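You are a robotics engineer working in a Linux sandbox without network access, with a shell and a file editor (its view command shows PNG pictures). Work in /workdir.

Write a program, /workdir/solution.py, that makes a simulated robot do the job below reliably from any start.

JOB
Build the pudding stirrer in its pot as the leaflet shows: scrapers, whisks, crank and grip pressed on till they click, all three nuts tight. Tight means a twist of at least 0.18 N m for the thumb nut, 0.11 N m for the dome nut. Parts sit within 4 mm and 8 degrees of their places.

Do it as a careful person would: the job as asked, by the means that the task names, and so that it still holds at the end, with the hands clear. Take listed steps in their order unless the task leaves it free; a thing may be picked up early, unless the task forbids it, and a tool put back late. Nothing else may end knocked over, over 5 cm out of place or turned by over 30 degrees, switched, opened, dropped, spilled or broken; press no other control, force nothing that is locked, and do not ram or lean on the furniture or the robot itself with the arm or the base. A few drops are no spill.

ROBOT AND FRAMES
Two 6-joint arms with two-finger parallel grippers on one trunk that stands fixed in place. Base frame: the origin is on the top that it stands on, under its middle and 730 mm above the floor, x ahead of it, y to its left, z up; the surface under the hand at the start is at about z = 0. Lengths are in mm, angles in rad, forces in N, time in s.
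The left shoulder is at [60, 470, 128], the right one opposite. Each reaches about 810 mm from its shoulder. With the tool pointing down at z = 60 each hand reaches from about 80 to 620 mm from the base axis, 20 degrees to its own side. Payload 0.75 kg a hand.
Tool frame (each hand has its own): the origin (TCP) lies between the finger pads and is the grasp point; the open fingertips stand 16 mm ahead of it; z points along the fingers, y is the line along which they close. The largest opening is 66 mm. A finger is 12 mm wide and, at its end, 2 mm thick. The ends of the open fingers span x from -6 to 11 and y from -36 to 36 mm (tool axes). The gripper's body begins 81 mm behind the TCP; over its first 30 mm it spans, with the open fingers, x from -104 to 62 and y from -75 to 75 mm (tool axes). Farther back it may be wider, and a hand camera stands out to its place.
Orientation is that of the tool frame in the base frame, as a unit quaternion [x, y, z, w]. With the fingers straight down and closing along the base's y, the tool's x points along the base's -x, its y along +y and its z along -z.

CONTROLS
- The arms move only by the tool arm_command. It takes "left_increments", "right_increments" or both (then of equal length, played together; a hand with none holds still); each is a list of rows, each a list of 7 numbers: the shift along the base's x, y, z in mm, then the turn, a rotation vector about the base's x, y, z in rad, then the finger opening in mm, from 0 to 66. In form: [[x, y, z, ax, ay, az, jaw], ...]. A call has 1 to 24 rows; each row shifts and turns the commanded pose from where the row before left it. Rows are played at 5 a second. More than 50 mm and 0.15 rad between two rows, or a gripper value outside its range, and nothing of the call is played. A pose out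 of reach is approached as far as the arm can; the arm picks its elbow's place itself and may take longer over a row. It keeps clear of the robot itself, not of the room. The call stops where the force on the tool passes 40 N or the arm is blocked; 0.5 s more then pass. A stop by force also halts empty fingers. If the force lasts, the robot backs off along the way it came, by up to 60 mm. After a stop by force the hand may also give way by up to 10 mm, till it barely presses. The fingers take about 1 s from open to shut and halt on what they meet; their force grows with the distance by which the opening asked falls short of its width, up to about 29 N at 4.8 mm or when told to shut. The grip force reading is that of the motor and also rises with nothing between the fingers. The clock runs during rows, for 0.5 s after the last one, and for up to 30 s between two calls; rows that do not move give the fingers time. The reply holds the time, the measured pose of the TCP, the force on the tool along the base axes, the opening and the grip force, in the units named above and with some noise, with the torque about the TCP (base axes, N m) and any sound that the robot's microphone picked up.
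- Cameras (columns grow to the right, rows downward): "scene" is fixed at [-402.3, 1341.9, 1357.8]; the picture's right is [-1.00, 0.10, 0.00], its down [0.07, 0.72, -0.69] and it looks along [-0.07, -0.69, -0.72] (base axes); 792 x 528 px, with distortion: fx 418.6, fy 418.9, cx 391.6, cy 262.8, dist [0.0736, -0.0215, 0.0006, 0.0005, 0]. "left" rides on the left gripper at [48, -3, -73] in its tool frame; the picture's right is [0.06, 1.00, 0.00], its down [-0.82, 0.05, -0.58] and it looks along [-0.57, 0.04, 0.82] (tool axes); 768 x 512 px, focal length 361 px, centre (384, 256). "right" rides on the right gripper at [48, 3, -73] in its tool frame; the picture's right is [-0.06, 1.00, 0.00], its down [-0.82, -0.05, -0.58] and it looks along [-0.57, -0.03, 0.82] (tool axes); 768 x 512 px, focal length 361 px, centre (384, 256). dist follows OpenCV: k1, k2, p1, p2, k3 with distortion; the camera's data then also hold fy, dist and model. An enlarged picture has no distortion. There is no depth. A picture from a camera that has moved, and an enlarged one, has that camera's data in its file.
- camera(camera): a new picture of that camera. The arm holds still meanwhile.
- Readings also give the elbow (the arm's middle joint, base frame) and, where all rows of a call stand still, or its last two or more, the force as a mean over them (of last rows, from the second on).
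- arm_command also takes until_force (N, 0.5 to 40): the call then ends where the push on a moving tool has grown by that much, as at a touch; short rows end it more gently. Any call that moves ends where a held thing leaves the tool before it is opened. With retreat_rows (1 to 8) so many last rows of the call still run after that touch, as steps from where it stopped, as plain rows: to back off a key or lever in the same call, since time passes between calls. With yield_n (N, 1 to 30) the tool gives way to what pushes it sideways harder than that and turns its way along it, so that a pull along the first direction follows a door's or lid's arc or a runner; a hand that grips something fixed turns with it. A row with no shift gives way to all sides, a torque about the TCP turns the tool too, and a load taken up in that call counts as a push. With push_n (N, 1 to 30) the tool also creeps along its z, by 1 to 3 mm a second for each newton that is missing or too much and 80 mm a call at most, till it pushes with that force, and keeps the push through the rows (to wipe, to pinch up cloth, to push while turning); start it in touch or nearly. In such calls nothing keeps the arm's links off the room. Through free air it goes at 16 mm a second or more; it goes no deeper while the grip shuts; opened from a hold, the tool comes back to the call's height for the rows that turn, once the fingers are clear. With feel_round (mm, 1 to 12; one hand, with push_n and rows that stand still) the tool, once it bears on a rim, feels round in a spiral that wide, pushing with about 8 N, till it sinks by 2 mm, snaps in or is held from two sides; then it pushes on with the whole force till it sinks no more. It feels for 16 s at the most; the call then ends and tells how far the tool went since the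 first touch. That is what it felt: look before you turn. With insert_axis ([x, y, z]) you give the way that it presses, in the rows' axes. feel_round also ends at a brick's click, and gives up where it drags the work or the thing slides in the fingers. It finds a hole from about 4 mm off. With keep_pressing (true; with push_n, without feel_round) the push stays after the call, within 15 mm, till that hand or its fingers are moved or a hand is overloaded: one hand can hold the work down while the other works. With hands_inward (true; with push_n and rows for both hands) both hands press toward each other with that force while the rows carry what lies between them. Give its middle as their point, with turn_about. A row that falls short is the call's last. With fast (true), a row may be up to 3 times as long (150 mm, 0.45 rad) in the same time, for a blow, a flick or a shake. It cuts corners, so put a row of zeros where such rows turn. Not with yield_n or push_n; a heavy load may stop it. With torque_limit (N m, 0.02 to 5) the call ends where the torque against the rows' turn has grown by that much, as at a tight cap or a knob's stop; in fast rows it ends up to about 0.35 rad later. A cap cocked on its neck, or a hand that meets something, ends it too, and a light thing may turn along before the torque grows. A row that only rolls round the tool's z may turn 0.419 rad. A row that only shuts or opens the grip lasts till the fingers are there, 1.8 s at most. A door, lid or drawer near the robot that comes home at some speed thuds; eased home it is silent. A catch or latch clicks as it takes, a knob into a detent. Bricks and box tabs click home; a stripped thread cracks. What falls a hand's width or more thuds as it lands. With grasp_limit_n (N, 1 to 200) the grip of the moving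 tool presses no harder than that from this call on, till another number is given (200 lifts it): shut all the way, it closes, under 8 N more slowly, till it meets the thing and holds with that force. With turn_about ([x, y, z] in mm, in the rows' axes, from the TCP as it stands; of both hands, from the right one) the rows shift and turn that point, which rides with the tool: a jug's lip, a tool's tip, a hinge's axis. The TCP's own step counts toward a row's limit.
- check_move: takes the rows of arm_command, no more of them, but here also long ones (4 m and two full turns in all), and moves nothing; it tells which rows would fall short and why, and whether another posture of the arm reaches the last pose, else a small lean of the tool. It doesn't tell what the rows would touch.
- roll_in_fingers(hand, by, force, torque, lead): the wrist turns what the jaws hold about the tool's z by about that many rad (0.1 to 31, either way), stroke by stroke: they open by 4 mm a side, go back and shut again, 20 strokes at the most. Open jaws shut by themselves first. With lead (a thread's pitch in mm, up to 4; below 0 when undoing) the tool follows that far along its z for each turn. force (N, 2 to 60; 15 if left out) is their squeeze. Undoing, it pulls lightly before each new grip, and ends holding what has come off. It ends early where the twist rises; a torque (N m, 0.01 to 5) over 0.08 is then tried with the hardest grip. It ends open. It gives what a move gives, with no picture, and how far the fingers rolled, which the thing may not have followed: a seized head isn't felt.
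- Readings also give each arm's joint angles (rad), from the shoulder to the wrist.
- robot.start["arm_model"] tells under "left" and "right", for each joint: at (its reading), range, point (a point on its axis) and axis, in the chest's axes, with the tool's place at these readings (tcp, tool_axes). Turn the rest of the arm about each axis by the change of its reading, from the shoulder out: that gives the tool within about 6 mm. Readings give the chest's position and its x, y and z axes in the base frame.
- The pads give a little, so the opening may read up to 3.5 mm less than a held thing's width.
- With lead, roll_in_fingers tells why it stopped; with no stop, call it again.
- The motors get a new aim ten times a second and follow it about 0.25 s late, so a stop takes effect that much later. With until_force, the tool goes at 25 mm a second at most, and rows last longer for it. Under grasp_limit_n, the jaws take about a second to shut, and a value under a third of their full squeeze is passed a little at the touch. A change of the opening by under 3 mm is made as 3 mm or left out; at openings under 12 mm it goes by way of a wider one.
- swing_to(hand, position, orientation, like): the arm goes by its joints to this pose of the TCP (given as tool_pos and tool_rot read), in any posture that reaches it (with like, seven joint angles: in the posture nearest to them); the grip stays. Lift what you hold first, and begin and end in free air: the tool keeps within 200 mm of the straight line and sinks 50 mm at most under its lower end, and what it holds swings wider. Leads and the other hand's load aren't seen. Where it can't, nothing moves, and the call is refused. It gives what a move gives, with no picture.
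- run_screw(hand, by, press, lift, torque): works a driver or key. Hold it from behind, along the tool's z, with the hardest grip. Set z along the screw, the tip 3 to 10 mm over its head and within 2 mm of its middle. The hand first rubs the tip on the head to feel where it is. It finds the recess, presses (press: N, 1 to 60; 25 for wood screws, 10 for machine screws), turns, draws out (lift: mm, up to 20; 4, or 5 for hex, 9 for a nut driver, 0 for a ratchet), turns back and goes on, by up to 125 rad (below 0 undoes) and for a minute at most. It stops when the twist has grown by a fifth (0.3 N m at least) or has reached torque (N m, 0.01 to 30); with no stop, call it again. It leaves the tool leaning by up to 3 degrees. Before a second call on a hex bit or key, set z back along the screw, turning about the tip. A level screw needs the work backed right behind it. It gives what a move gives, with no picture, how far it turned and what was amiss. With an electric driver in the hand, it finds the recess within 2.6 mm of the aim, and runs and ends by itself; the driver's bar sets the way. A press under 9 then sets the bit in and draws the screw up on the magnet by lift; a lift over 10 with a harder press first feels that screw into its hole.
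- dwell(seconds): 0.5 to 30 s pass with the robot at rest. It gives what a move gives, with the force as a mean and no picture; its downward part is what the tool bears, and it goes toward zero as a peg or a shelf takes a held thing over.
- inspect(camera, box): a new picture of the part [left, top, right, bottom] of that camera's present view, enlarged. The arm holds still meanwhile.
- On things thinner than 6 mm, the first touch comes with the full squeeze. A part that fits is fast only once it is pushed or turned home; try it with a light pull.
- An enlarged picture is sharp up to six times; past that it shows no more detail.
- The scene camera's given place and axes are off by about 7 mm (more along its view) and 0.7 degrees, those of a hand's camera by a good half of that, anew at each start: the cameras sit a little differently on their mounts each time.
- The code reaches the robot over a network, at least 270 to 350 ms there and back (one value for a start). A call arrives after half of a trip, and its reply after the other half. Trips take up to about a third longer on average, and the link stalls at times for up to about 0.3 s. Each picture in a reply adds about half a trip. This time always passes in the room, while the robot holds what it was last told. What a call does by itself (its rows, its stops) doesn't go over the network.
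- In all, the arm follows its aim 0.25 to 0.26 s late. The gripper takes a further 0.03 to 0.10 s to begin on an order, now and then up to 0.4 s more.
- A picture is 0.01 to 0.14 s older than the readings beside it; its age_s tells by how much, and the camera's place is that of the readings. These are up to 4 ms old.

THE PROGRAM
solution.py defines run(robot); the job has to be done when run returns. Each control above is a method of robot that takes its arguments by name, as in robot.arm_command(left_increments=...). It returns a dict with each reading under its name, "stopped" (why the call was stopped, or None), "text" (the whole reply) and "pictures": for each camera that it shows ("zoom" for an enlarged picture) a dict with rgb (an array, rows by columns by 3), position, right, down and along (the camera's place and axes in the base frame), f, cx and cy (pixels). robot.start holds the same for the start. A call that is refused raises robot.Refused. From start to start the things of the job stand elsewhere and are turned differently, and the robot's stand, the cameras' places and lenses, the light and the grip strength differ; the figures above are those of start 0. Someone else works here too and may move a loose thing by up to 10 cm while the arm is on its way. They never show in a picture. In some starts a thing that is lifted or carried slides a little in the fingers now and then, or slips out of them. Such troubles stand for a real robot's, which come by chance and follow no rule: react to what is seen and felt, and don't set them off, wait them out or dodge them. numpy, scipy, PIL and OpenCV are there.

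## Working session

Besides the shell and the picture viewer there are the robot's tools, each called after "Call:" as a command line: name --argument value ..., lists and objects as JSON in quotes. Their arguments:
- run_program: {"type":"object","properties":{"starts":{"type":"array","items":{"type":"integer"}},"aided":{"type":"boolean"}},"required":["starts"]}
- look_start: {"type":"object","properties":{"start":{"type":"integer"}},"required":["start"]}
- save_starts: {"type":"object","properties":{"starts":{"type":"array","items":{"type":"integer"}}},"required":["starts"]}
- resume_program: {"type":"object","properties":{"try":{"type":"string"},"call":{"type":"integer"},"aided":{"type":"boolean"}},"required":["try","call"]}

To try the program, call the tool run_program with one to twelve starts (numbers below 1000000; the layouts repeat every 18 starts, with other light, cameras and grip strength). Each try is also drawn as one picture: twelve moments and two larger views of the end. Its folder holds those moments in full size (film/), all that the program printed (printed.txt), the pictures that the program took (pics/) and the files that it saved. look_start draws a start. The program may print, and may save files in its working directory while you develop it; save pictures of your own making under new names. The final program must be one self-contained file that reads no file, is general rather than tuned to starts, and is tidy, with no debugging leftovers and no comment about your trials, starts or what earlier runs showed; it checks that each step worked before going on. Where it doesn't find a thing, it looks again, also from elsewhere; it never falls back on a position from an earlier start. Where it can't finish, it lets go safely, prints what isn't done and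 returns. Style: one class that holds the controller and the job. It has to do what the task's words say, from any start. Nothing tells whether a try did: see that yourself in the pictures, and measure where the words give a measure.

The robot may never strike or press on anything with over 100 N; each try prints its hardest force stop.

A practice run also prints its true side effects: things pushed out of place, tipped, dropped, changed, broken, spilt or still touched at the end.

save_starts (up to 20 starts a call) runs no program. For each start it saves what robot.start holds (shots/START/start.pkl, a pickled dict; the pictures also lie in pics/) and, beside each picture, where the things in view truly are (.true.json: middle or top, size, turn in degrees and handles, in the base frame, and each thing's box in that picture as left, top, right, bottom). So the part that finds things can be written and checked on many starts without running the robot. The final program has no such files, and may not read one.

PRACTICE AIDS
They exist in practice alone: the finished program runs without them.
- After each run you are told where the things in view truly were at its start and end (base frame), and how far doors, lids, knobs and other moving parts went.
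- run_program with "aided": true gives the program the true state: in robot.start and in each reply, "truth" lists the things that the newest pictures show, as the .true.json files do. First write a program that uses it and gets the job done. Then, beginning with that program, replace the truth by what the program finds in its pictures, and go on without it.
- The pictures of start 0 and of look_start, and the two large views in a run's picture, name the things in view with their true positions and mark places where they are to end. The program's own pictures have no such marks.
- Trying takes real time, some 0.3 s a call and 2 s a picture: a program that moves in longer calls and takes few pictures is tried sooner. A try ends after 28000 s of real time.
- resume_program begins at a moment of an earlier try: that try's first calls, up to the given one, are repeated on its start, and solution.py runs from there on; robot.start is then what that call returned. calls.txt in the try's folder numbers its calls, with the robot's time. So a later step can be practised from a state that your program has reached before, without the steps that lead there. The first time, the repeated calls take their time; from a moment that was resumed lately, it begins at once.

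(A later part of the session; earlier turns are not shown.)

```bash
cd /workdir && cat src/70_assembly.py src/90_job.py
```

```text
    # ------------------------------------------------------------ putting parts on

    def way_down(self, hand):
        """Straight down, in the axes in which the robot takes its orders."""
        arm = self.arms[hand]
        motion = np.linalg.solve(jacobian(arm.side, arm.joints + arm.offset), np.r_[-Z @ arm.base[:3, :3], 0, 0, 0])
        return unit(jacobian(arm.side, arm.joints)[:3] @ motion)

    def feel_home(self, hand, seat, force):
        """Feel round for the hole, then push; tells how far over its seat the part is then.

        Where the feeling runs out of time, it leaves the command far from the tool, so that is set anew.
        """
        if self.order(hand, [np.zeros(6)] * 6, push_n=force, feel_round=3.0, insert_axis=self.way_down(hand).tolist()):
            arm = self.arms[hand]
            here = (np.array(self.reply[hand + name]).tolist() for name in ("_tool_pos", "_tool_rot", "_joint angles"))
            self.take_readings(self.robot.swing_to(hand=hand, **dict(zip(("position", "orientation", "like"), here))))
            arm.lead, arm.axis = np.zeros(6), read_tool(arm, arm.joints)[:3, 2]
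        return self.gap(hand, seat)

    def push(self, hand):
        """Bear straight down on what the hand touches, harder and harder till it clicks, and ease off again."""
        arm, count = self.arms[hand], 0
        bend = -jacobian(arm.side, arm.joints + arm.offset)[2] / JOINT_STIFFNESS
        row = 2.5 * jacobian(arm.side, arm.joints) @ bend
        while not self.clicked and arm.force[2] < 31 and count < 24:
            self.order(hand, [row] * 2)
            count += 2
        self.order(hand, [-2 * row] * (count // 2))

    def hover(self, hand, job, seat):
        """Carry the held part to just over where it meets its seat, and measure it there."""
        arm = self.arms[hand]
        sizes, above = KINDS[arm.held.kind], seat @ shift(z=KINDS[arm.held.kind].entry + 4)
        self.arrive(hand, job.guide, shift(z=sizes.clear) @ seat @ inverse(arm.hold))
        self.measure_held(hand)
        if sizes.clear > sizes.entry + 20:
            self.move(hand, shift(z=12) @ above @ inverse(arm.hold), step=8)
        for _ in range(3):
            self.settle(hand, above @ inverse(arm.hold), arm.hold[:3, 3], across=0.6, tries=8)
            if self.measure_held(hand, known=True) < 0.8:
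                break

    def slide_on(self, hand, job, seat, loose=2.5):
        """Let the held part down onto its seat; where it catches, feel for the way in."""
        self.hover(hand, job, seat)
        self.slide_down(hand, seat, loose)

    def slide_down(self, hand, seat, loose):
        if self.lower(hand, seat) > loose and self.feel_home(hand, seat, 8) > loose + 1:
            raise Trouble(f"the {self.arms[hand].held.kind} does not go down onto its seat")

    def stand_in_pot(self, hand, job, seat):
        """Let the held paddle down into the pot, and centre it once more just over the bottom."""
        self.hover(hand, job, seat)
        self.lower(hand, shift(z=18) @ seat, 0.0)
        self.measure_held(hand, known=True)
        hold = self.arms[hand].hold
        self.settle(hand, shift(z=4) @ seat @ inverse(hold), hold[:3, 3], across=0.6)
        self.lower(hand, seat)

    def clip_on(self, hand, job, seat):
        """Push the held part onto its peg, where it should click."""
        arm = self.arms[hand]
        entered = KINDS[arm.held.kind].entry - 8
        self.hover(hand, job, seat)
        if self.lower(hand, seat) > entered:
            self.feel_home(hand, seat, 25)
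        if not self.clicked:
            if self.gap(hand, seat) > entered or norm((self.tool(hand) @ arm.hold - seat)[:2, 3]) > 5:
                raise Trouble(f"the {arm.held.kind} has missed its peg")
            self.push(hand)

    def thread_on(self, hand, job, seat):
        """Set the held nut on the start of its thread."""
        self.slide_on(hand, job, seat, KINDS[self.arms[hand].held.kind].entry - 2.5)

    def centre_shaft(self, hand, job, seat):
        """Put the held bush over the shaft where that stands, and draw it to the hole in the bridge."""
        over_shaft = shift(*(apply(self.the("paddle").place, (0, 0, 120)) - seat[:3, 3])[:2]) @ seat
        self.hover(hand, job, over_shaft)
        self.slide_down(hand, shift(z=22) @ over_shaft, 2.5)
        if self.gap(hand, seat) > 12:
            self.settle(hand, shift(z=15) @ seat @ inverse(self.arms[hand].hold), tries=2)
        self.slide_down(hand, seat, 2.5)

    def sits_right(self, part, seat, loose):
        """Whether a part is on a seat, or at most so far over it, by the poses last measured."""
        off = inverse(seat) @ part.place
        twist = abs(heading(off[:3, 0])) if KINDS[part.kind].symmetry else 0.0
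        return (norm(off[:2, 3]) < 3.6 and -3 < off[2, 3] < loose and twist < 0.12
                and angle_between(off[:3, 2], Z) < (0.07 if loose < 4 else 0.2))

    def put_on(self, part, job):
        """Fetch a part, put it on a seat and see that it sits there."""
        self.locate(job.guide)
        hand, seat = self.fetch(part, job)
        self.clicked = False
        job.method(hand, job, job.base.place @ seat)
        self.let_go(hand)
        if self.clicked:
            part.place = job.base.place @ seat
        else:
            self.locate(part)
            if norm((part.place - job.base.place @ seat)[:2, 3]) > 1.5 or not self.sits_right(part, job.base.place @ seat, job.loose):
                self.locate(job.guide)
            if not self.sits_right(part, job.base.place @ seat, job.loose):
                raise Trouble(f"the {part.kind} does not sit right")
        part.base, part.seat = job.base, seat
        self.put(part, part.place)

    def press_home(self, part):
        """Press a part down with the fingertips till it clicks."""
        self.locate(part)
        height, opening = (HUB, 15.0) if part.kind == "crank" else (BODIES[part.kind].high[2], 2.0)
        top = apply(part.place, (0, 0, height))
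        hand, tool = self.easiest_of([tool_pose(top, yaw, lean) @ pose(-TIP) for yaw in YAWS for lean in (0, 0.15)],
                                     opening, self.obstacles(part))
        self.park(OTHER[hand])
        self.arms[hand].jaw = opening
        self.arrive(hand, part, tool @ shift(z=-45))
        self.move(hand, shift(z=16) @ tool, step=12)
        self.settle(hand, shift(z=4) @ tool, TIP, across=0.7, tries=8)
        self.move(hand, shift(z=-3) @ tool, step=2, until_force=6)
        self.push(hand)
        self.let_go(hand, 0)
        if not self.clicked:
            raise Trouble(f"the {part.kind} has not clicked")

    # ------------------------------------------------------------ nuts

    def twist(self, hand):
        """The torque that the wrist turns a nut on with, its own friction included."""
        return -self.arms[hand].axis @ self.reply[hand + "_ft_torque"]

    def roll(self, hand, angle, step=0.14, sink=0.0, **options):
        """Turn the wrist alone, clockwise from above, while the hand sinks; tells whether nothing stopped it."""
        count = int(abs(angle) / step) + 1
        row = np.r_[sink * self.way_down(hand), angle * self.arms[hand].axis] / count
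        return self.order(hand, [row] * count, **options)

    def wind(self, hand, wound):
        """Turn the free wrist to an angle. A wobble on the way shows how far the commanded axis was mistaken."""
        arm = self.arms[hand]
        angle = arm.side * arm.joints[5] - wound
        for part in [angle / 2] * 2 if abs(angle) > 4 else [angle]:
            before, rolled = read_tool(arm, arm.joints)[:3, 2], turn(part * arm.axis)[:3, :3]
            self.roll(hand, part, 0.35, fast=True)
            if abs(part) > 1.5:
                wobble = read_tool(arm, arm.joints)[:3, 2] - before
                arm.axis = unit(arm.axis + rolled @ np.linalg.lstsq(rolled - np.eye(3), wobble, rcond=0.1)[0])

    def regrip(self, hand, nut, wound, aside=0.0):
        """Open the fingers round a nut, wind the wrist back, see where the nut is and take it."""
        arm, body = self.arms[hand], BODIES[nut.kind]
        self.set_jaw(hand, KINDS[nut.kind].width + 14)
        if (self.tool(hand) - nut.place)[2, 3] < TIP[2] + 2:
            self.move(hand, shift(z=4) @ self.tool(hand))
        self.wind(hand, wound)
        view = self.close_up(hand, body, nut.place)
        place, score = fit_shape(body, pose(nut.place[:3, 3]), [view], self.neighbours(nut), 3.0, THREADED)
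        if score < LIKELY:
            raise Trouble(f"the {nut.kind} is not where it should be")
        self.put(nut, place)
        tool = self.tool(hand)
        upright = swing(tool[:3, 2], -Z) @ pose(rotation=tool[:3, :3])
        goal = pose(place[:3, 3]) @ upright @ shift(-aside, 0, -NUT_DEPTH)
        if norm((goal - tool)[:3, 3]) > 1.8 or norm(rotation_between(tool, goal)) > 0.025:
            self.settle(hand, goal, PAD, 0.8, 0.8, 4)
            self.slacken(hand)
        self.set_jaw(hand, 0.0)
        if abs(arm.width + PAD_GIVE - KINDS[nut.kind].width) > 4:
            raise Trouble(f"the fingers have not got hold of the {nut.kind}")

    def pull_tight(self, hand, nut, torque):
        """Turn a nut on in small steps; tells whether it has taken this torque beyond the wrist's friction."""
        self.regrip(hand, nut, 2.0, 4.0)
        twists = [0.0, 0.0]
        while (len(twists) < 32 and min(twists[-2:]) < 1.65 * torque + WRIST_FRICTION
               and self.roll(hand, 0.03, torque_limit=0.3)):
            twists.append(self.twist(hand))
        return sorted(twists)[-2] > torque + WRIST_FRICTION

    def tighten(self, nut, seat, torque, hands=HANDS):
        """Run a nut down its thread, stroke by stroke, and pull it tight."""
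        hand = min(hands, key=lambda each: norm((nut.place - self.arms[each].base)[:2, 3]))
        arm = self.arms[hand]
        tool = tool_pose(nut.place[:3, 3] + NUT_DEPTH * Z, heading((nut.place - arm.base)[:3, 3]))
        arm.jaw = KINDS[nut.kind].width + 14
        self.travel(hand, shift(z=40) @ tool, alone=False)
        self.move(hand, shift(z=25) @ tool, step=12)
        self.slacken(hand)
        self.wind(hand, -2.7)
        for _ in range(24):
            self.regrip(hand, nut, 2.7)
            gap = (nut.place - nut.base.place @ seat)[2, 3]
            stopped = not self.roll(hand, 5.4, 0.14 if gap > 2.5 else 0.06, 0.9, torque_limit=0.1)
            if gap < 2.5 and (stopped or gap < 0) and self.pull_tight(hand, nut, torque):
                return self.let_go(hand, 14)
        raise Trouble(f"the {nut.kind} does not get tight")

    def tighten_thumb_nut(self, nut):
        self.locate(nut.base)
        self.locate(nut)
        for hand in HANDS:
            if norm((nut.place - self.arms[hand].base)[:2, 3]) > norm((nut.place - self.arms[OTHER[hand]].base)[:2, 3]):
                self.park(hand)
        self.tighten(nut, shift(z=RIM + 12), 0.18)

    def tighten_dome_nut(self, nut):
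        """The shaft would turn with the nut, so one hand holds the crank's pin meanwhile."""
        crank, options = nut.base, []
        self.locate(crank)
        self.locate(nut)
        pin, over_nut = apply(crank.place, (CRANK_PIN, 0, 25)), tool_pose(nut.place[:3, 3] + (NUT_DEPTH - 7) * Z, 0)
        for hand, yaw, lean in product(HANDS, YAWS, (1.0, 1.2, 1.4)):
            tool = tool_pose(pin, yaw, lean) @ pose(-PAD)
            turning = tool_pose(over_nut[:3, 3], heading((over_nut - self.arms[OTHER[hand]].base)[:3, 3]))
            options.append((self.effort(hand, tool, tool @ shift(z=-45))
                            + self.effort(OTHER[hand], turning, shift(z=40) @ turning), hand, tool))
        best = self.easiest(options, 26, self.obstacles(crank) + self.supports + [(ROLLING_HAND, over_nut)])
        if best is None:
            raise Trouble("no hand can hold the crank")
        _, hand, tool = best
        self.park(OTHER[hand])
        self.arms[hand].jaw = 26
        self.arrive(hand, crank, tool @ shift(z=-45))
        self.close_in(hand, tool)
        if not 4 < self.arms[hand].width < 10:
            raise Trouble("the fingers have not got hold of the crank's pin")
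        self.tighten(nut, shift(z=HUB), 0.11, [OTHER[hand]])
        self.let_go(hand, 18)
        self.park(hand)

    def square_crank(self, pot, crank, grip):
        """Turn the crank by its grip till it lies along the bridge."""
        for _ in range(6):
            self.locate(pot)
            self.locate(crank)
            error = wrap(heading(pot.place[:3, 0]) - heading(crank.place[:3, 0]))
            if abs(error) < 0.05:
                return
            error = np.clip(error + 0.01 * np.sign(error), -0.7, 0.7)
            hand, tool = self.easiest_of([grip.place @ grasp for pitch in PITCHES[:3] for grasp in holds("grip", "top", pitch)],
                                         45, self.obstacles(grip, crank))
            arc = [about(crank.place[:3, 3], turn(share * error * Z)) for share in np.arange(1, 7) / 6]
            self.park(OTHER[hand])
            self.arms[hand].jaw = 45
            self.arrive(hand, crank, tool @ shift(z=-45))
            self.close_in(hand, tool)
            tool = self.tool(hand)
            self.move(hand, *[motion @ tool for motion in arc], step=4, rest=2)
            for _ in range(3):
                if norm((arc[-1] @ tool - self.tool(hand))[:2, 3]) > 1:
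                    self.move(hand, arc[-1] @ tool, step=2, rest=2)
            before, after = (heading(apply(each, PAD) - crank.place[:3, 3]) for each in (tool, self.tool(hand)))
            self.put(crank, crank.place @ turn((after - before) * Z))
            self.let_go(hand, 16)
        raise Trouble("the crank does not lie along the bridge")

    # ------------------------------------------------------------ the pot

    def pot_track(self, pot, goal):
        """The room that the pot takes on its way to a goal; there, its handles also bar what is under them."""
        way = goal - pot.place[:3, 3]
        return [(POT_ROOM if share < 1 else POT_SHADOW, pose(share * way) @ pot.place) for share in np.linspace(0, 1, 6)]

    def in_the_way(self, pot, goal):
        """The loose parts that the pot would touch on its way to a goal, or leave no room to take."""
        track = self.pot_track(pot, goal)
        return [part for part in self.parts if part is not pot and part.kind not in ("paddle", "bridge") and (
            clearance(BULKS[part.kind], part.place, track, 10) < 10
            or clearance(BULKS[part.kind], part.place, track[-1:], 32) < 32)]

    def plan_pot(self, pot):
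        """The spot to draw the pot to, so that both hands can work over it."""
        found = []
        for x, y in product(range(175, 311, 15), range(-70, 71, 10)):
            cost = -x / 80
            for hand, arm in self.arms.items():
                yaw = heading((x, y) - arm.base[:2, 3])
                cost += self.effort(hand, tool_pose((x, y, 195), yaw))
                cost += min(self.effort(hand, tool_pose((x, y - TANG * arm.side, 135), yaw)), 4) * (hand == "right") / 2
            found.append((cost, np.array([x, y, pot.place[2, 3]])))
        best = (np.inf, None)
        for cost, goal in sorted(found, key=lambda item: item[0]):
            if cost < best[0] and all(clearance(POT_ROOM, place, self.supports[1:] + self.fixtures, 8) >= 8
                                      for _, place in self.pot_track(pot, goal)):
                best = min(best, (cost + 1.2 * len(self.in_the_way(pot, goal)), goal), key=lambda item: item[0])
        if best[1] is None:
            raise Trouble("there is no spot for the pot within reach of both hands")
        return best[1]

    def clear_track(self, pot, goal):
        for part in self.in_the_way(pot, goal):
            hand = self.holder(part) or self.pick(part)
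            self.set_down(hand, hand, self.pot_track(pot, goal))

    def drag(self, hand, goal):
        """Draw what the hand holds over the table. The soft arm trails, so it is led on in parts and then eased."""
        self.move(hand, goal, step=6)
        led = np.zeros(2)
        for _ in range(4):
            behind = (goal - self.tool(hand))[:2, 3]
            if norm(behind) > 6:
                self.move(hand, shift(*0.5 * behind) @ self.tool(hand), step=4)
                led += 0.5 * behind
        self.move(hand, shift(*-0.8 * (led + (goal - self.tool(hand))[:2, 3])) @ self.tool(hand), step=6)

    def draw_pot(self, pot, goal):
        """Pinch the pot's wall and slide it over the table to a goal."""
        for near in (14, 16, 22, 30):
            self.locate(pot)
            way = (goal - pot.place[:3, 3]) * (1, 1, 0)
            if norm(way) < near:
                return
            self.clear_track(pot, goal)
            options, ahead = [], heading(way) if norm(way) > 40 else np.pi
            for hand, (extra, along), end, lean in product(HANDS, ((0, ahead), (3, ahead + np.pi)), ENDS, PITCHES):
                tool = tool_pose(pot.place[:3, 3] + 83 * level(along) + 67 * Z, along + end * np.pi / 2, lean) @ pose(-PAD)
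                options.append((extra + self.effort(hand, tool, tool @ shift(z=-45), pose(way) @ tool), hand, tool))
            best = self.easiest(options, 30, self.obstacles(pot))
            if best is None:
                raise Trouble("no hand can draw the pot")
            _, hand, tool = best
            self.park(OTHER[hand])
            self.arms[hand].jaw = 30
            self.arrive(hand, pot, tool @ shift(z=-45))
            self.close_in(hand, tool)
            start = self.tool(hand)
            self.drag(hand, pose(way) @ tool)
            self.put(pot, shift(*(self.tool(hand) - start)[:2, 3]) @ pot.place)
            self.let_go(hand, 26)
        raise Trouble("the pot does not follow the hand")

    # ------------------------------------------------------------ the job

    def the(self, kind):
        return next(part for part in self.parts if part.kind == kind)

    def insist(self, step, *arguments):
        """Do a step; after trouble, draw back and do it again."""
        for attempt in range(ATTEMPTS):
            self.mishaps = attempt
            try:
                return step(*arguments)
            except (Trouble, self.robot.Refused) as trouble:
                self.note(trouble)
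                self.draw_back(keep=attempt % 2 == 0)
        raise Trouble("it went wrong too often")

    def fit(self, kind, base, seats, method, guide=None, loose=2.0):
        """Put a loose part of some kind on a free one of the seats on a base; the guide shows where that is."""
        middle = BODIES[kind].middle
        taken = [apply(part.seat, middle) for part in self.parts if part.kind == kind and part.base]
        seats = [seat for seat in seats if all(norm(apply(seat, middle) - spot) > 25 for spot in taken)]
        part = max((part for part in self.parts if part.kind == kind and not part.base), key=lambda each: each.place[2, 3])
        self.insist(self.put_on, part, SimpleNamespace(base=base, seats=seats, method=method, guide=guide or base, loose=loose))
        if kind in CLICKING and not self.clicked:
            self.insist(self.press_home, part)
        return part

    def steps(self):
        """The steps of the job in the leaflet's order, each with its name."""
        pot, paddle, bridge, crank, grip = map(self.the, ("pot", "paddle", "bridge", "crank", "grip"))
        tangs = turned("scraper", [shift(TANG * end, 0, 5) for end in ENDS])
        pins = turned("whisk", [shift(0, PIN * end, 5) for end in ENDS])
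        studs = turned("thumb nut", [shift(STUD * end, 0, RIM + 12) for end in ENDS])
        halves = [turn(angle * Z) @ shift(0, 1, 74.5) for angle in (0, np.pi)]
        yield "pot", lambda: self.insist(self.draw_pot, pot, self.plan_pot(pot))
        yield "paddle", lambda: self.fit("paddle", pot, [shift(z=4.5)], self.stand_in_pot, loose=3.0)
        for _ in ENDS:
            yield "scraper", lambda: self.fit("scraper", paddle, tangs, self.clip_on, loose=14.0)
        for _ in ENDS:
            yield "whisk", lambda: self.fit("whisk", paddle, pins, self.clip_on, loose=11.0)
        yield "bridge", lambda: self.fit("bridge", pot, turned("bridge", [shift(z=RIM)]), self.slide_on)
        yield "bush", lambda: (self.insist(self.locate, paddle),
                               self.fit("bush", bridge, turned("bush", [shift(z=1)]), self.centre_shaft, pot))
        for _ in ENDS:
            yield "thumb nut", lambda: self.insist(self.tighten_thumb_nut,
                                                   self.fit("thumb nut", pot, studs, self.thread_on, loose=10.0))
        yield "lid", lambda: (self.insist(self.locate, pot), self.insist(self.locate, paddle),
                              self.fit("lid", pot, halves, self.slide_on))
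        yield "lid", lambda: self.fit("lid", pot, halves, self.slide_on)
        yield "crank", lambda: self.fit("crank", paddle, [shift(z=97.2)], lambda *at: self.slide_on(*at, 4.5), pot, 5.0)
        yield "dome nut", lambda: self.insist(self.tighten_dome_nut, self.fit(
            "dome nut", crank, turned("dome nut", [shift(z=HUB)]), self.thread_on, loose=12.0))
        yield "grip", lambda: self.fit("grip", crank, turned("grip", [shift(CRANK_PIN, 0, 7.8)]), self.clip_on, loose=16.0)
        yield "crank's turn", lambda: self.insist(self.square_crank, pot, crank, grip)

    def build(self):
        """Do the whole job. Where a step cannot be finished, let go and tell what is left."""
        left = [("everything", None)]
        try:
            self.survey(self.calibrate())
            left = list(self.steps())
            while left:
                left[0][1]()
                self.note(f"{left.pop(0)[0]}: done")
        except (Trouble, self.robot.Refused) as trouble:
            self.note(trouble)
        self.draw_back(keep=False)
        self.note("not done: " + ", ".join(name for name, _ in left) if left else "the stirrer is built")


def run(robot):
    StirrerBuilder(robot).build()
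```

```bash
cd /workdir && cat src/25_parts.py; cat dev/devlog.py dev/full.py dev/off.py dev/ov.py dev/sumrun.sh; cat /tmp/c.py
```

```text
# ---------------------------------------------------------------- the parts, each in its own frame
# The origin lies under the middle of the part's hole or axis, and z is up as it is fitted.

RIM, STUD, TANG, PIN, CRANK_PIN, KNOB, HUB = 80.0, 103.5, 60.0, 46.0, 59.0, 47.5, 13.3
ENDS = (1, -1)
CLICKING, PEGGED = ("scraper", "whisk", "crank", "grip"), ("scraper", "whisk", "thumb nut", "dome nut", "grip")
YAWS, PITCHES = np.arange(24) * np.pi / 12, (0, 0.2, -0.2, 0.45, -0.45)


def peg(radius, low, high, at=(0, 0), chamfer=1.0):
    return lathe((radius, low), (radius, high - chamfer), (radius - chamfer, high), at=at)


def segment(radius, chord, height):
    angles = np.linspace(np.arcsin(chord / radius), np.pi - np.arcsin(chord / radius), 13)
    return np.c_[radius * np.cos(angles), radius * np.sin(angles), np.full(13, height)]


def pot_pieces():
    yield from (mark(circle(radius, height), Z) for radius, height in ((81.5, RIM), (84.6, RIM), (85.5, 78.7)))
    for first, second in zip(circle(1, 0, count=24), np.roll(circle(1, 0, count=24), -1, 0)):
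        stave = np.array([82.5 * first, 84.5 * first, 84.5 * second, 82.5 * second])
        yield solid(stave, stave + 79.5 * Z, drawn=False)
    for end in ENDS:
        yield block(40, 39.5, 75.5, RIM, at=(102 * end, 0))
        yield block(13.4, 47, 68.5, 79.8, 3, (128.7 * end, 0), 2.9)
        yield peg(3, RIM, 103, (STUD * end, 0))


def paddle_pieces():
    yield from (block(153.4, 14, 0, 5), block(14, 153.4, 0, 5), peg(4.9, 70.5, 110.3, chamfer=0.6), peg(4, 110, 122.3))
    yield lathe((7.95, 5), (7.95, 66.5), (7.2, 69), (5.5, 70.5))
    for end in ENDS:
        yield block(14, 3.8, 5, 27, at=(TANG * end, 0))
        yield peg(2.95, 5, 23.5, (0, PIN * end))


WHISK_ENDS = (lathe((8, 0), (8.45, 0.5), (8.45, 20)), peg(7.5, 48, 62, chamfer=2))
BODIES = {
    "pot": shape(*pot_pieces(), spacing=2.5),
    "paddle": shape(*paddle_pieces(), spacing=2),
    "scraper": shape(block(29.8, 13.3, 0, 24, 2), block(29.8, 13.3, 24, 54.9, 2.05, bevel=2), block(34, 1.8, 2.5, 52.5),
                     mark(oblong(15, 4.8, 0), -Z)),
    "whisk": shape(*WHISK_ENDS, mark(circle(3.5, 20), Z), mark(circle(4.3, 0), -Z)),
    "bridge": shape(block(240, 32, 0, 12, 6), mark(circle(11.1, 12), Z),
                    *[mark(circle(4.3, 12, (STUD * end, 0)), Z) for end in ENDS], spacing=2),
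    "bush": shape(lathe((8.65, 0), (9.85, 1.2), (9.85, 11)), lathe((16, 11), (16, 20.6), (15.6, 21)),
                  mark(circle(5.55, 21), Z), mark(circle(5.55, 1), -Z)),
    "thumb nut": shape(lathe((13.3, 0), (13.3, 13.9)), mark(circle(3.3, 13.9), Z), mark(circle(3.3, 0), -Z)),
    "lid": shape(solid(segment(86.3, 18, 5.5), segment(86.3, 18, 7.4)), solid(segment(79, 19, 0), segment(79, 19, 5.5)),
                 lathe((8.3, 7.4), (8.3, 11.2), at=(0, KNOB)), peg(11, 11.2, 23.5, (0, KNOB), 2.1), spacing=2),
    "crank": shape(lathe((12, 0), (12, HUB)), mark(circle(5.4, HUB), Z), block(63, 16, 0, 7.8, 6.5, (36.5, 0), 0.8),
                   peg(4, 7.8, 33.9, (CRANK_PIN, 0), 1.2)),
    "dome nut": shape(lathe((12.8, 0), (12.8, 13), (11, 17), (7.5, 18.9), (3.5, 19.8), (0.3, 20)),
                      mark(circle(5.3, 0), -Z), mark(circle(4.3, 1), -Z)),
    "grip": shape(lathe((11, 0), (11, 27.2)), lathe((11, 27.2), (13.5, 33.5), (12, 40.8), (5.9, 43.8)),
                  mark(circle(5.3, 0), -Z)),
    "narrow board": shape(block(260, 310, 0, 10, 12), spacing=3),
    "wide board": shape(block(280, 310, 0, 10, 12), spacing=3),
}
BOARDS = ("narrow board", "wide board")


BULKS = dict(BODIES, whisk=shape(*WHISK_ENDS, lathe((8.5, 17), (15, 26), (17.4, 35), (15, 44), (8.5, 52))))
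TABLE, LEAFLET = shape(block(2000, 3000, -50, 0), spacing=100), shape(block(440, 330, 0, 30), spacing=5)
WALL_BEHIND_LEAFLET = shape(block(200, 3000, 0, 1000, at=(168, 0)), spacing=100)
ARM_FOOT = shape(lathe((100, 0), (100, 25)), lathe((65, 0), (65, 150)), spacing=5)
TRUNK = shape(lathe((52, 0), (52, 110), at=(20, 5)), lathe((25, 0), (25, 330), at=(-15, 5)), spacing=5)
POT_ROOM = shape(lathe((86, 0), (86, RIM)), block(272, 48, 66, 103), spacing=5)
POT_SHADOW = shape(lathe((86, 0), (86, RIM)), block(272, 48, 0, 103), spacing=5)

# width: between the pads, held from above. top, side, bottom: the height on the part that the pads' middle takes
# when the fingers come from there. clear: how far over its seat it is carried. entry: how far over its seat it meets
# its peg or rim. symmetry: 0 for a round part.
KINDS = {name: SimpleNamespace(width=width, top=top, side=side, bottom=bottom, clear=clear, entry=entry, symmetry=symmetry)
         for name, width, top, side, bottom, clear, entry, symmetry in (
             ("pot", None, None, None, None, None, None, 2),
             ("paddle", 10, 85, None, None, 105, 79, 2),
             ("scraper", 13, 40, 13, 8, 78, 22, 2),
             ("whisk", 15, 57.5, 9, 8, 78, 18.5, 0),
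             ("bridge", 32, 6.5, None, None, 66, 47, 2),
             ("bush", 32, 16.8, 16, 3.5, 62, 46, 0),
             ("thumb nut", 27, 7.5, 7, 6, 35, 11, 0),
             ("lid", 22, 16, None, None, 62, 12, 1),
             ("crank", 24, 7.5, None, None, 45, 25, 1),
             ("dome nut", 26, 7.5, 7, 4, 35, 12, 0),
             ("grip", 27, 33, 9, 6, 48, 26, 0))}

# count: how many there are. tilts: in degrees, at which it can lie. floors: the heights at which it may be found.
# tint: what its red, green and blue are weighed by, so that it comes out at about 1 against its surroundings.
PLAIN, GREY, BLACK, WHITE = (0, 0, 0), (-0.8, 0, 1.3), (-0.7, -1.3, 1.3), (-0.8, 0, 1.5)
RED, BRASS, BEECH = (1.2, -1.2, 0), (0, 1.6, -1.6), (0, 7.6, -5.9)
LOOKS = {name: SimpleNamespace(count=count, tilts=tilts, floors=floors, tint=np.float32(tint))
         for name, count, tilts, floors, tint in (
             ("narrow board", 1, [0], [0], PLAIN),
             ("wide board", 1, [0], [0], PLAIN),
             ("pot", 1, [0], [0], PLAIN),
             ("paddle", 1, [0], [0, 10], GREY),
             ("bridge", 1, [0], [0, 10, 18], PLAIN),
             ("lid", 2, [0], [0, 10], PLAIN),
             ("crank", 1, [0], [0, 10], GREY),
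             ("scraper", 2, [0, 90, 180], [0, 10], RED),
             ("thumb nut", 2, [0, 90], [0, 10], BRASS),
             ("bush", 1, [0, 90, 180], [0, 10], WHITE),
             ("dome nut", 1, [0, 90, 180], [0, 10], BLACK),
             ("whisk", 2, [0, 90, 108], [0, 10], BLACK),
             ("grip", 1, [0, 86], [0, 10], BEECH))}


def holds(kind, way, pitch=0.0, height=None):
    """Tool poses on a part, in its frame, with the fingers coming from its top, side or bottom."""
    sizes = KINDS[kind]
    if getattr(sizes, way) is None:
        return []
    pad = (0, KNOB * (kind == "lid"), height or getattr(sizes, way))
    if kind in ("scraper", "bridge", "crank"):
        yaws = YAWS[::6] if way == "side" else YAWS[::12]
    else:
        yaws = YAWS
    leans = {"top": [0], "side": [np.pi / 2, -np.pi / 2], "bottom": [np.pi]}[way]
    on_tool = PAD * (0, 0, 1) if way == "top" and kind.endswith("nut") else PAD
    return [tool_pose(pad, yaw, lean + pitch) @ pose(-on_tool) for yaw in yaws for lean in leans]


def turned(kind, seats):
    """Seats, each in all the turns that look alike for this kind of part."""
    count = KINDS[kind].symmetry or 16
    return [seat @ turn(2 * np.pi * k / count * Z) for seat in seats for k in range(count)]


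def squeezed(kind, hold):
    """A part's pose on the tool once the pads have turned it square to them and drawn it to their middle."""
    if kind in ("scraper", "bridge"):
        face = max(hold[:3, :2].T, key=lambda axis: abs(axis[1]))
        hold = about(PAD, swing(face, np.sign(face[1]) * Y)) @ hold
    else:
        hold = about(PAD, swing(hold[:3, 2], hold[:3, 2] * (1, 0, 1))) @ hold
    return shift(y=-apply(hold, (0, KNOB * (kind == "lid"), 0))[1]) @ hold


def span_between(kind, hold, depth=18.0):
    """How wide a part is between the pads, down to some depth, given its pose on the tool."""
    points = apply(hold, BULKS[kind].points)
    near = (np.abs(points - (PAD[0], 0, depth - 16)) < (9, OPEN / 2, 16)).all(1)
    return 2 * np.abs(points[near, 1]).max() if near.any() else 0.0


# ---------------------------------------------------------------- the gripper, in the tool's frame

PAD, TIP, PAD_GIVE = np.array([4.5, 0.0, 11.0]), np.array([5.5, 0.0, 16.0]), 1.3
NUT_DEPTH = 19.5
FINGER = ((-72, -20, 20, 7.5, 28), (-50, -28.5, 29.5, 6.9, 28), (-20, -16, 19, 3.8, 21), (0, -7, 13, 1.7, 10.5),
          (16, 0, 10, 0, 2))


@lru_cache(maxsize=None)
def fingers(opening):
    """The two fingers and their rail."""
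    pair = [solid(*[oblong(x1 - x0, y1 - y0, z, at=((x0 + x1) / 2, end * (opening + y0 + y1) / 2))
                    for z, x0, x1, y0, y1 in FINGER]) for end in ENDS]
    return shape(*pair, block(42, 152, -102, -72))


HOUSING = shape(block(70, 152, -103, -90), block(42, 20, -93, -71, at=(41, 0)), block(80, 66, -235, -100, at=(-5, 0)),
                solid(oblong(76, 56, -137, at=(-75, 0)), oblong(76, 56, -112, at=(-75, 0)), oblong(14, 56, -92, at=(-99, 0))),
                spacing=3)
ROLLING_HAND = shape(lathe((56, -72), (56, -50), (22, 16)), lathe((84, -103), (84, -71)), lathe((118, -137), (118, -92)),
                     lathe((58, -235), (58, -137)), spacing=4)
ARM_LINK = shape(block(70, 80, -30, FOREARM), spacing=8)


import pickle, time, sys, traceback, base64, zlib
import ctypes, os
    for _n in ('scipy_openblas_set_num_threads64_','scipy_openblas_set_num_threads','openblas_set_num_threads'):
        try: getattr(ctypes.CDLL(_l),_n)(1)
        except (AttributeError,OSError): pass
cv2.setNumThreads(1)
np.set_printoptions(precision=2,suppress=True,linewidth=200)
class Log:
    def __init__(s,robot):
        s._r=robot; s.start=robot.start; s.Refused=robot.Refused; s._f=open('log.pkl','wb'); s.tag=''; s.n=0; s.npic=0; s.T={}; s.truth=None; s._put('start',{},robot.start)
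    def _put(s,n,kw,r):
        q={k:v for k,v in r.items() if k!='pictures'}
        q['pictures']={c:{a:b for a,b in p.items() if a!='rgb'} for c,p in r.get('pictures',{}).items()}
        if r.get('truth'): s.truth=r['truth']
        if n!='start': s.npic+=len(q['pictures'])
        pickle.dump((n,kw,q,s.tag),s._f); s._f.flush()
    def __getattr__(s,n):
        def call(**kw):
            r=getattr(s._r,n)(**kw); s.n+=1; s._put(n,kw,r); return r
        return call
def brief(x):
    if isinstance(x,Part): return x.kind
    if isinstance(x,np.ndarray) and x.shape==(4,4): return 'T'+str(np.round(x[:3,3],1)).replace('  ',' ')
    if isinstance(x,(float,np.floating)): return '%.2f'%x
    if isinstance(x,(str,int,bool,np.bool_)) or x is None: return str(x)
    if isinstance(x,np.ndarray) and x.size<7: return str(x)
    if isinstance(x,tuple) and len(x)<5: return '('+','.join(map(brief,x))+')'
    return '.'
def traced(name,extra=None):
    def f(s,*a,**k):
        t=time.process_time(); r=getattr(StirrerBuilder,name)(s,*a,**k)
        s.note('  '+name,*map(brief,a),'->',brief(r),extra(s,a,r) if extra else '','%.0fs'%(time.process_time()-t) if time.process_time()-t>8 else '')
        return r
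    return f
def heard(s): return [l[:75] for l in s.reply['text'].splitlines() if l.startswith(('the','heard','stopped'))]
def relpos(s,a,r): return f"{(s.tool(a[0])@s.arms[a[0]].hold-a[1])[:3,3]} {heard(s)}"
def lean(T): return '%.0f'%np.degrees(angle_between(T[:3,2],-Z))
_fit=fit_shape; DEV=None; _loose=fit_loose; _cand=candidates
def quiet(f):
    def g(*a,**k):
        if not DEV: return f(*a,**k)
        v=DEV.verbose; DEV.verbose=False
        try: return f(*a,**k)
        finally: DEV.verbose=v
    return g
fit_loose=quiet(_loose);
_closely=quiet(fit_closely)
def fit_closely(kind,place,views,*a):
    p,sc=_closely(kind,place,views,*a); b=BODIES[kind]
    if DEV and DEV.verbose: DEV.note('    close',kind,[v.index for v in views],'%.2f'%sc,'at',p[:3,3],'d',apply(p,b.middle)-apply(place,b.middle),'col %.2f'%colour_score(kind,p,views),'tilt %.1f yaw %.1f'%(np.degrees(angle_between(p[:3,2],Z)),np.degrees(heading(p[:3,0]))))
    return p,sc
pass; candidates=quiet(_cand)
def fit_shape(body,place,views,others=(),reach=3.0,play=LOOSE,axes=None):
    p,sc=_fit(body,place,views,others,reach,play,axes)
    if DEV and DEV.verbose:
        k=[n for n,b in BODIES.items() if b is body] or ['group']; A=np.eye(3) if axes is None else axes[:3,:3]
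        DEV.note('    fit',k[0],[v.index for v in views],'%.2f'%sc,'at',p[:3,3],'d',(apply(p,body.middle)-apply(place,body.middle))@A,'r',np.round(np.degrees(rotation_between(place,p)@A),1),'tilt %.1f yaw %.1f'%(np.degrees(angle_between(p[:3,2],Z)),np.degrees(heading(p[:3,0]))))
    return p,sc
class Dev(StirrerBuilder):
    verbose=True
    def __init__(s,robot):
        global DEV
        s._v=open('views.pkl','wb'); s._out=open('out.txt','w'); DEV=s; s.n0=0
        log=Log(robot)
        if globals().get('BLOB'): log.start=dict(log.start,pictures={h:dict(position=[0,0,0],right=[1,0,0],down=[0,1,0],along=[0,0,1]) for h in HANDS})
        super().__init__(log)
    def photograph(s,hand,box=None):
        v=super().photograph(hand,box); v.index=s.robot.npic-1; v.call=s.robot.n; v.tag=s.robot.tag
        pickle.dump({**{k:x for k,x in vars(v).items() if k not in('rgb','fingers')},'grips':[(round(a.width),f[1]) for a,f in zip(s.arms.values(),v.fingers)],'truth':s.robot.truth},s._v); s._v.flush()
        return v
    def note(s,*text):
        if isinstance(text[0],Exception): text=('TROUBLE',*text,[f.name for f in traceback.extract_tb(text[0].__traceback__) if f.name!='f'][1:])
        print(f"[{s.robot.n+s.n0} {s.reply['clock']:.0f}s]",*text,file=s._out,flush=True)
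    choose_grasp=traced('choose_grasp',lambda s,a,r:'lean '+lean(r[1]))
    take_hold=traced('take_hold',lambda s,a,r:f'w {s.arms[a[0]].width} span {span_between(a[1].kind,s.arms[a[0]].hold):.1f}')
    clip_on=traced('clip_on',lambda s,a,r:f'{s.clicked} {relpos(s,(a[0],a[2]),r)}'); settle=traced('settle'); lower=traced('lower',relpos); feel_home=traced('feel_home',relpos)
    plan_hand_over=traced('plan_hand_over'); set_down=traced('set_down'); fetch=traced('fetch',lambda s,a,r:'lean '+lean(s.arms[r[0]].hold))
    sits_right=traced('sits_right',lambda s,a,r:str((inverse(a[1])@a[0].place)[:3,3])); press_home=traced('press_home'); plan_pot=traced('plan_pot')
    search=traced('search'); pull_tight=traced('pull_tight'); draw_back=traced('draw_back')
    def roll(s,hand,angle,*a,**k):
        r=super().roll(hand,angle,*a,**k)
        if angle>0 and not k.get('fast'): s.note('  roll',hand,'%.2f'%angle,r,'tw %.2f j6 %.2f'%(s.twist(hand),s.arms[hand].joints[5]),s.tool(hand)[:3,3],heard(s))
        return r
    def push(s,hand):
        p=s.tool(hand)[:3,3]; o=s.order; F=[]
        def order(h,rows,**k): r=o(h,rows,**k); F.append((s.arms[h].force.round().tolist(),(s.tool(h)[:3,3]-p).round(1).tolist())); return r
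        s.order=order
        try: super().push(hand)
        finally: del s.order; s.note('  push',hand,s.clicked,F)
    def wind(s,hand,wound):
        a=s.arms[hand].axis; T=s.tool(hand); super().wind(hand,wound); s.note('  wind',hand,wound,'drift',(s.tool(hand)-T)[:3,3],(s.tool(hand)-T)[:2,2]*1000,'axis change',(s.arms[hand].axis-a)*1000)
    def true(s,name):
        return [t for t in s.robot.truth or [] if NAMES.get(t['name'])==name]
    def dump_cal(s):
        for h,a in s.arms.items():
            s.note(h,'off',np.degrees(a.offset),'mount',a.mount[:3,3],np.degrees(rotation_between(a.given_mount,a.mount)),'base',a.base[:3,3],np.degrees(rotation_between(np.eye(4),a.base)))
NAMES={'stirring pot':'pot','stirrer paddle':'paddle','half lid':'lid','wooden bridge':'bridge','shaft bush':'bush','pot scraper':'scraper','whisk cage':'whisk','thumb nut':'thumb nut','stirrer crank':'crank','dome nut':'dome nut','wooden grip':'grip'}
def true_guesses(t):
    k=NAMES[t['name']]; b=BODIES[k]
    return [pose(t['centre'])@turn(np.radians(t['yaw'])*Z)@turn(np.radians(t['tilt']*sg)*X)@pose(-b.middle) for sg in ((1,-1) if 3<t['tilt']<177 else (1,))]
def true_fixtures(b):
    y0,plane=b.y0,b.plane
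    b.supports=[(shape(block(2000,3000,-50,0),spacing=100),pose()),(shape(block(260,310,0,10),spacing=3),shift(363,y0+295)),(shape(block(280,310,0,10),spacing=3),shift(363,y0-305))]
    b.fixtures=[(shape(block(440,330,0,30),spacing=5),plane),(WALL_BEHIND_LEAFLET,shift(627))]+[(shape(lathe((100,0),(100,25)),lathe((65,0),(65,150)),spacing=5),shift(*a.base[:2,3])) for a in b.arms.values()]+[(shape(lathe((52,0),(52,110)),lathe((25,0),(25,330),at=(-35,0)),spacing=5),shift(20,5))]
def state(b):
    ix=lambda p:None if p is None else b.parts.index(p)
    return {'arms':{h:dict(vars(a),held=ix(a.held)) for h,a in b.arms.items()},'parts':[dict(vars(p),base=ix(p.base)) for p in b.parts],
        'extra':{k:v for k,v in vars(b).items() if k not in('arms','parts','robot','_v','_out','reply','fixtures','supports','stands','n0')},
        'boards':[(next(k for k,x in BODIES.items() if x is o),p) for o,p in b.supports[1:]],'leaflet':b.fixtures[0][1],'stands':[p for _,p in b.stands]}
def checkpoint(b,name):
    pickle.dump(state(b),open(f'ck_{name}.pkl','wb')); b.note('CHECKPOINT',name,'call',b.robot.n+b.n0)
def restore(b,st):
    b.parts=[Part(p['kind'],p['place']) for p in st['parts']]; ob=lambda i:None if i is None else b.parts[i]
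    for q,p in zip(b.parts,st['parts']): vars(q).update(p,base=ob(p['base']))
    for h,a in st['arms'].items(): vars(b.arms[h]).update(a,held=ob(a['held']))
    vars(b).update(st['extra'])
    if 'leaflet' not in st: return true_fixtures(b)
    b.supports=[(TABLE,pose())]+[(BODIES[k],p) for k,p in st['boards']]; b.stands=[(BULKS['bridge'],p) for p in st['stands']]
    b.fixtures=[(LEAFLET,st['leaflet']),(WALL_BEHIND_LEAFLET,shift(st['leaflet'][0,3])),(TRUNK,pose())]+[(ARM_FOOT,shift(*a.shoulder[:2,3])) for a in b.arms.values()]
def start(robot,cls=None):
    b=Dev(robot)
    if BLOB: restore(b,pickle.loads(zlib.decompress(base64.b64decode(BLOB)))); b.n0=N0; return b
    plane=b.calibrate(); b.dump_cal(); b.robot.tag='full'; b.verbose=False; t=time.time(); b.survey(plane); b.verbose=True; b.robot.tag=''; b.step=0
    T=[t for t in robot.start.get('truth') or [] if t['name'] in NAMES]
    b.note('SURVEY %.0fs'%(time.time()-t),os.environ.get('OPENBLAS_NUM_THREADS'),[(p.kind,*apply(p.place,BODIES[p.kind].middle).round().astype(int).tolist(),int(np.degrees(angle_between(p.place[:3,2],Z))),int(min([norm((apply(p.place,BODIES[p.kind].middle)-t['centre'])[:2]) for t in T if NAMES[t['name']]==p.kind]+[999]))) for p in b.parts]); return b
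def truth_report(b):
    b.robot.camera(camera='scene')
    b.note('TRUTH',[(NAMES[t['name']],*[int(c) for c in t['centre']],int(t['yaw']),t['tilt']) for t in b.robot.truth or [] if t['name'] in NAMES and t['centre'][2]>35 or 'pot' in t['name']])
def run_steps(b,until=99):
    try:
        for k,(name,step) in enumerate(b.steps()):
            if k<b.step or k>until: continue
            checkpoint(b,f's{k}'); t=time.time(); b.note('=== STEP',k,name); step(); b.step=k+1; b.note('done %.0fs real, cpu %.0f'%(time.time()-t,time.process_time()))
    except Exception: b.note(traceback.format_exc())
    b.draw_back(keep=False)
    truth_report(b)
def run(robot):
    run_steps(start(robot))
"""offline helper: builds a controller at a moment of a run without a robot"""
import sys,pickle,os,types
sys.path.insert(0,'/workdir/dev')
from tools import *
def module():
    m=types.ModuleType('sol'); sys.modules['sol']=m
    src=''.join(open(f).read() for f in sorted(glob.glob('/workdir/src/*.py')))+'\n\n'+open('/workdir/dev/devlog.py').read()
    open('/tmp/sol_off.py','w').write(src)
    exec(compile(src,'/tmp/sol_off.py','exec'),vars(m)); return m
class Fake:
    class Refused(Exception): pass
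    def __init__(s,start): s.start=start
def at(run,ck,call=None,m=None):
    m=m or module(); L,_=load(run)
    b=m.StirrerBuilder(Fake(dict(L[0][2],pictures={h:dict(position=[0,0,0],right=[1,0,0],down=[0,1,0],along=[0,0,1]) for h in ('left','right')})))
    m.restore(b,pickle.load(open(f'{run}/ck_{ck}.pkl','rb')))
    if call:
        r=[l[2] for l in L[:call+1] if 'left_joint angles' in l[2]][-1]; b.take_readings(r)
    b.note=lambda *t:print(*t)
    return b,m,L
def layout(m,s):
    """uncalibrated controller with the true parts of a saved start"""
    st=pickle.load(open(f'/workdir/shots/{s}/start.pkl','rb')); b=m.StirrerBuilder(Fake(st))
    T=json.load(open(f'/workdir/shots/{s}/pics/000_scene.true.json'))['things']
    b.parts=[m.Part(m.NAMES[t['name']],m.true_guesses(t)[0]) for t in T if t['name'] in m.NAMES]
    b.y0=b.the('paddle').place[1,3]-275
    n=np.array([.866,0,-.5]); a=m.unit(np.cross(n,m.Z)); b.plane=m.pose((637,b.y0,133),np.c_[a,np.cross(n,a),n]); m.true_fixtures(b)
    return b
def pviews(m,run):
    V={}
    for v in views(run):
        v.fingers=[(m.fingers(w),T) for w,T in v.grips]; V[v.index]=v
    return V
import re
def fits(run,kind,n=3):
    """(call, view indices, score, position, tilt, yaw) of logged fits"""
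    out={}
    for l in open(run+'/out.txt'):
        g=re.match(r'\[(\d+) \d+s\]\s+fit %s \[([\d, ]+)\] (\S+) at \[([^\]]+)\].* tilt (\S+) yaw (\S+)'%kind,l)
        if g and len(g[2].split(','))==n:
            k=tuple(map(int,g[2].split(','))); e=(int(g[1]),k,float(g[3]),np.array(g[4].split(),float),float(g[5]),float(g[6]))
            if k not in out or e[2]>out[k][2]: out[k]=e
    return list(out.values())
"""overlay helper"""
import sys; sys.path.insert(0,'/workdir/dev')
from off import *
def overlay(m,v,body,place,others=(),w=512):
    im=v.rgb; im=(np.clip(im/max(np.percentile(im,99),60),0,1)**0.7*255).astype(np.uint8).copy()
    e=m.seen_edges(body,place,v,others)
    for p in e.pixels: cv2.circle(im,tuple(int(x) for x in p),2,(0,255,0),-1)
    im=cv2.resize(im,(w,w*2//3),interpolation=cv2.INTER_AREA); cv2.putText(im,str(v.index),(5,20),0,.7,(0,255,255),2); return im
#!/bin/bash
for r in "$@"; do echo "## $r"; grep -E "TROUBLE|=== STEP|^\[.*done|search|Trouble|Error" $r/out.txt | awk '/=== STEP/{printf "%s%s:%s ", "", $5,$6; s=$1; next} /done .*real/{sub(/\[/,"",$1); sub(/\[/,"",s); printf "(%d) ", $1-s; next} {printf "\n   %s\n", substr($0,1,230)}'; echo; done
import sys; sys.path.insert(0,'/workdir/dev')
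from ov import *
import time
m=module(); np.set_printoptions(precision=1,suppress=True,linewidth=200); ims=[]
def rep(name,kind,p,sc,vs,others,t):
    global ims
    print(name,round(sc,2),p[:3,3],'tilt',np.degrees(m.angle_between(p[:3,2],m.Z)).round(),'%.1fs'%(time.time()-t)); ims+=[overlay(m,v,m.BODIES[kind],p,others) for v in vs]
run='runs/043_start7'; b,_,L=at(run,'s10',m=m); V=pviews(m,run); q=[p for p in b.parts if p.kind=='lid'][0]
q.place=m.shift(161.5,38.5,78)@m.turn(1.6*m.Z); vs=[V[i] for i in (254,255,256)]; t=time.time(); rep('lid','lid',*m.fit_aloft(m.BODIES['lid'],q.place,vs,b.neighbours(q)),vs,b.neighbours(q),t)
run='runs/043_start146'; b,_,L=at(run,'s9',m=m); V=pviews(m,run); q=[p for p in b.parts if p.kind=='thumb nut' and not p.base][0]
q.place=m.shift(238.8,-127,95.2); vs=[V[i] for i in (209,210,211)]; t=time.time(); rep('nut','thumb nut',*m.fit_aloft(m.BODIES['thumb nut'],q.place,vs,b.neighbours(q)),vs,b.neighbours(q),t)
run='runs/043_start16'; b,_,L=at(run,'s13',m=m); V=pviews(m,run); q=b.the('dome nut')
vs=[V[i] for i in (287,288,289)]; t=time.time(); rep('dome','dome nut',*m.fit_closely('dome nut',q.place,vs,b.supports,b.neighbours(q)),vs,b.neighbours(q),t)
run='runs/043_start127'; b,_,L=at(run,'s14',m=m); V=pviews(m,run); body=m.BODIES['grip']
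hold=m.inverse(m.holds('grip','top')[0])
for i in (336,339,347,348):
    v=V[i]; best=[]
    for play in (m.HELD,(3,2,3,0.15,0.25,0.1)):
        fs=[m.fit_shape(body,v.tool@m.shift(z=s)@m.about(m.PAD,m.turn(p*m.Y))@hold,[v],[],4.0,play,v.tool) for s in (0,5,10) for p in (0,.2,-.2,.45,-.45)]
        p,sc=max(fs,key=lambda f:f[1]); H=m.inverse(v.tool)@p; print(i,round(sc,2),m.apply(H,(0,0,33)),H[:3,2]*57)
    if i!=336: ims.append(overlay(m,v,body,p))
montage(ims,3,'pics/m1.png')
```

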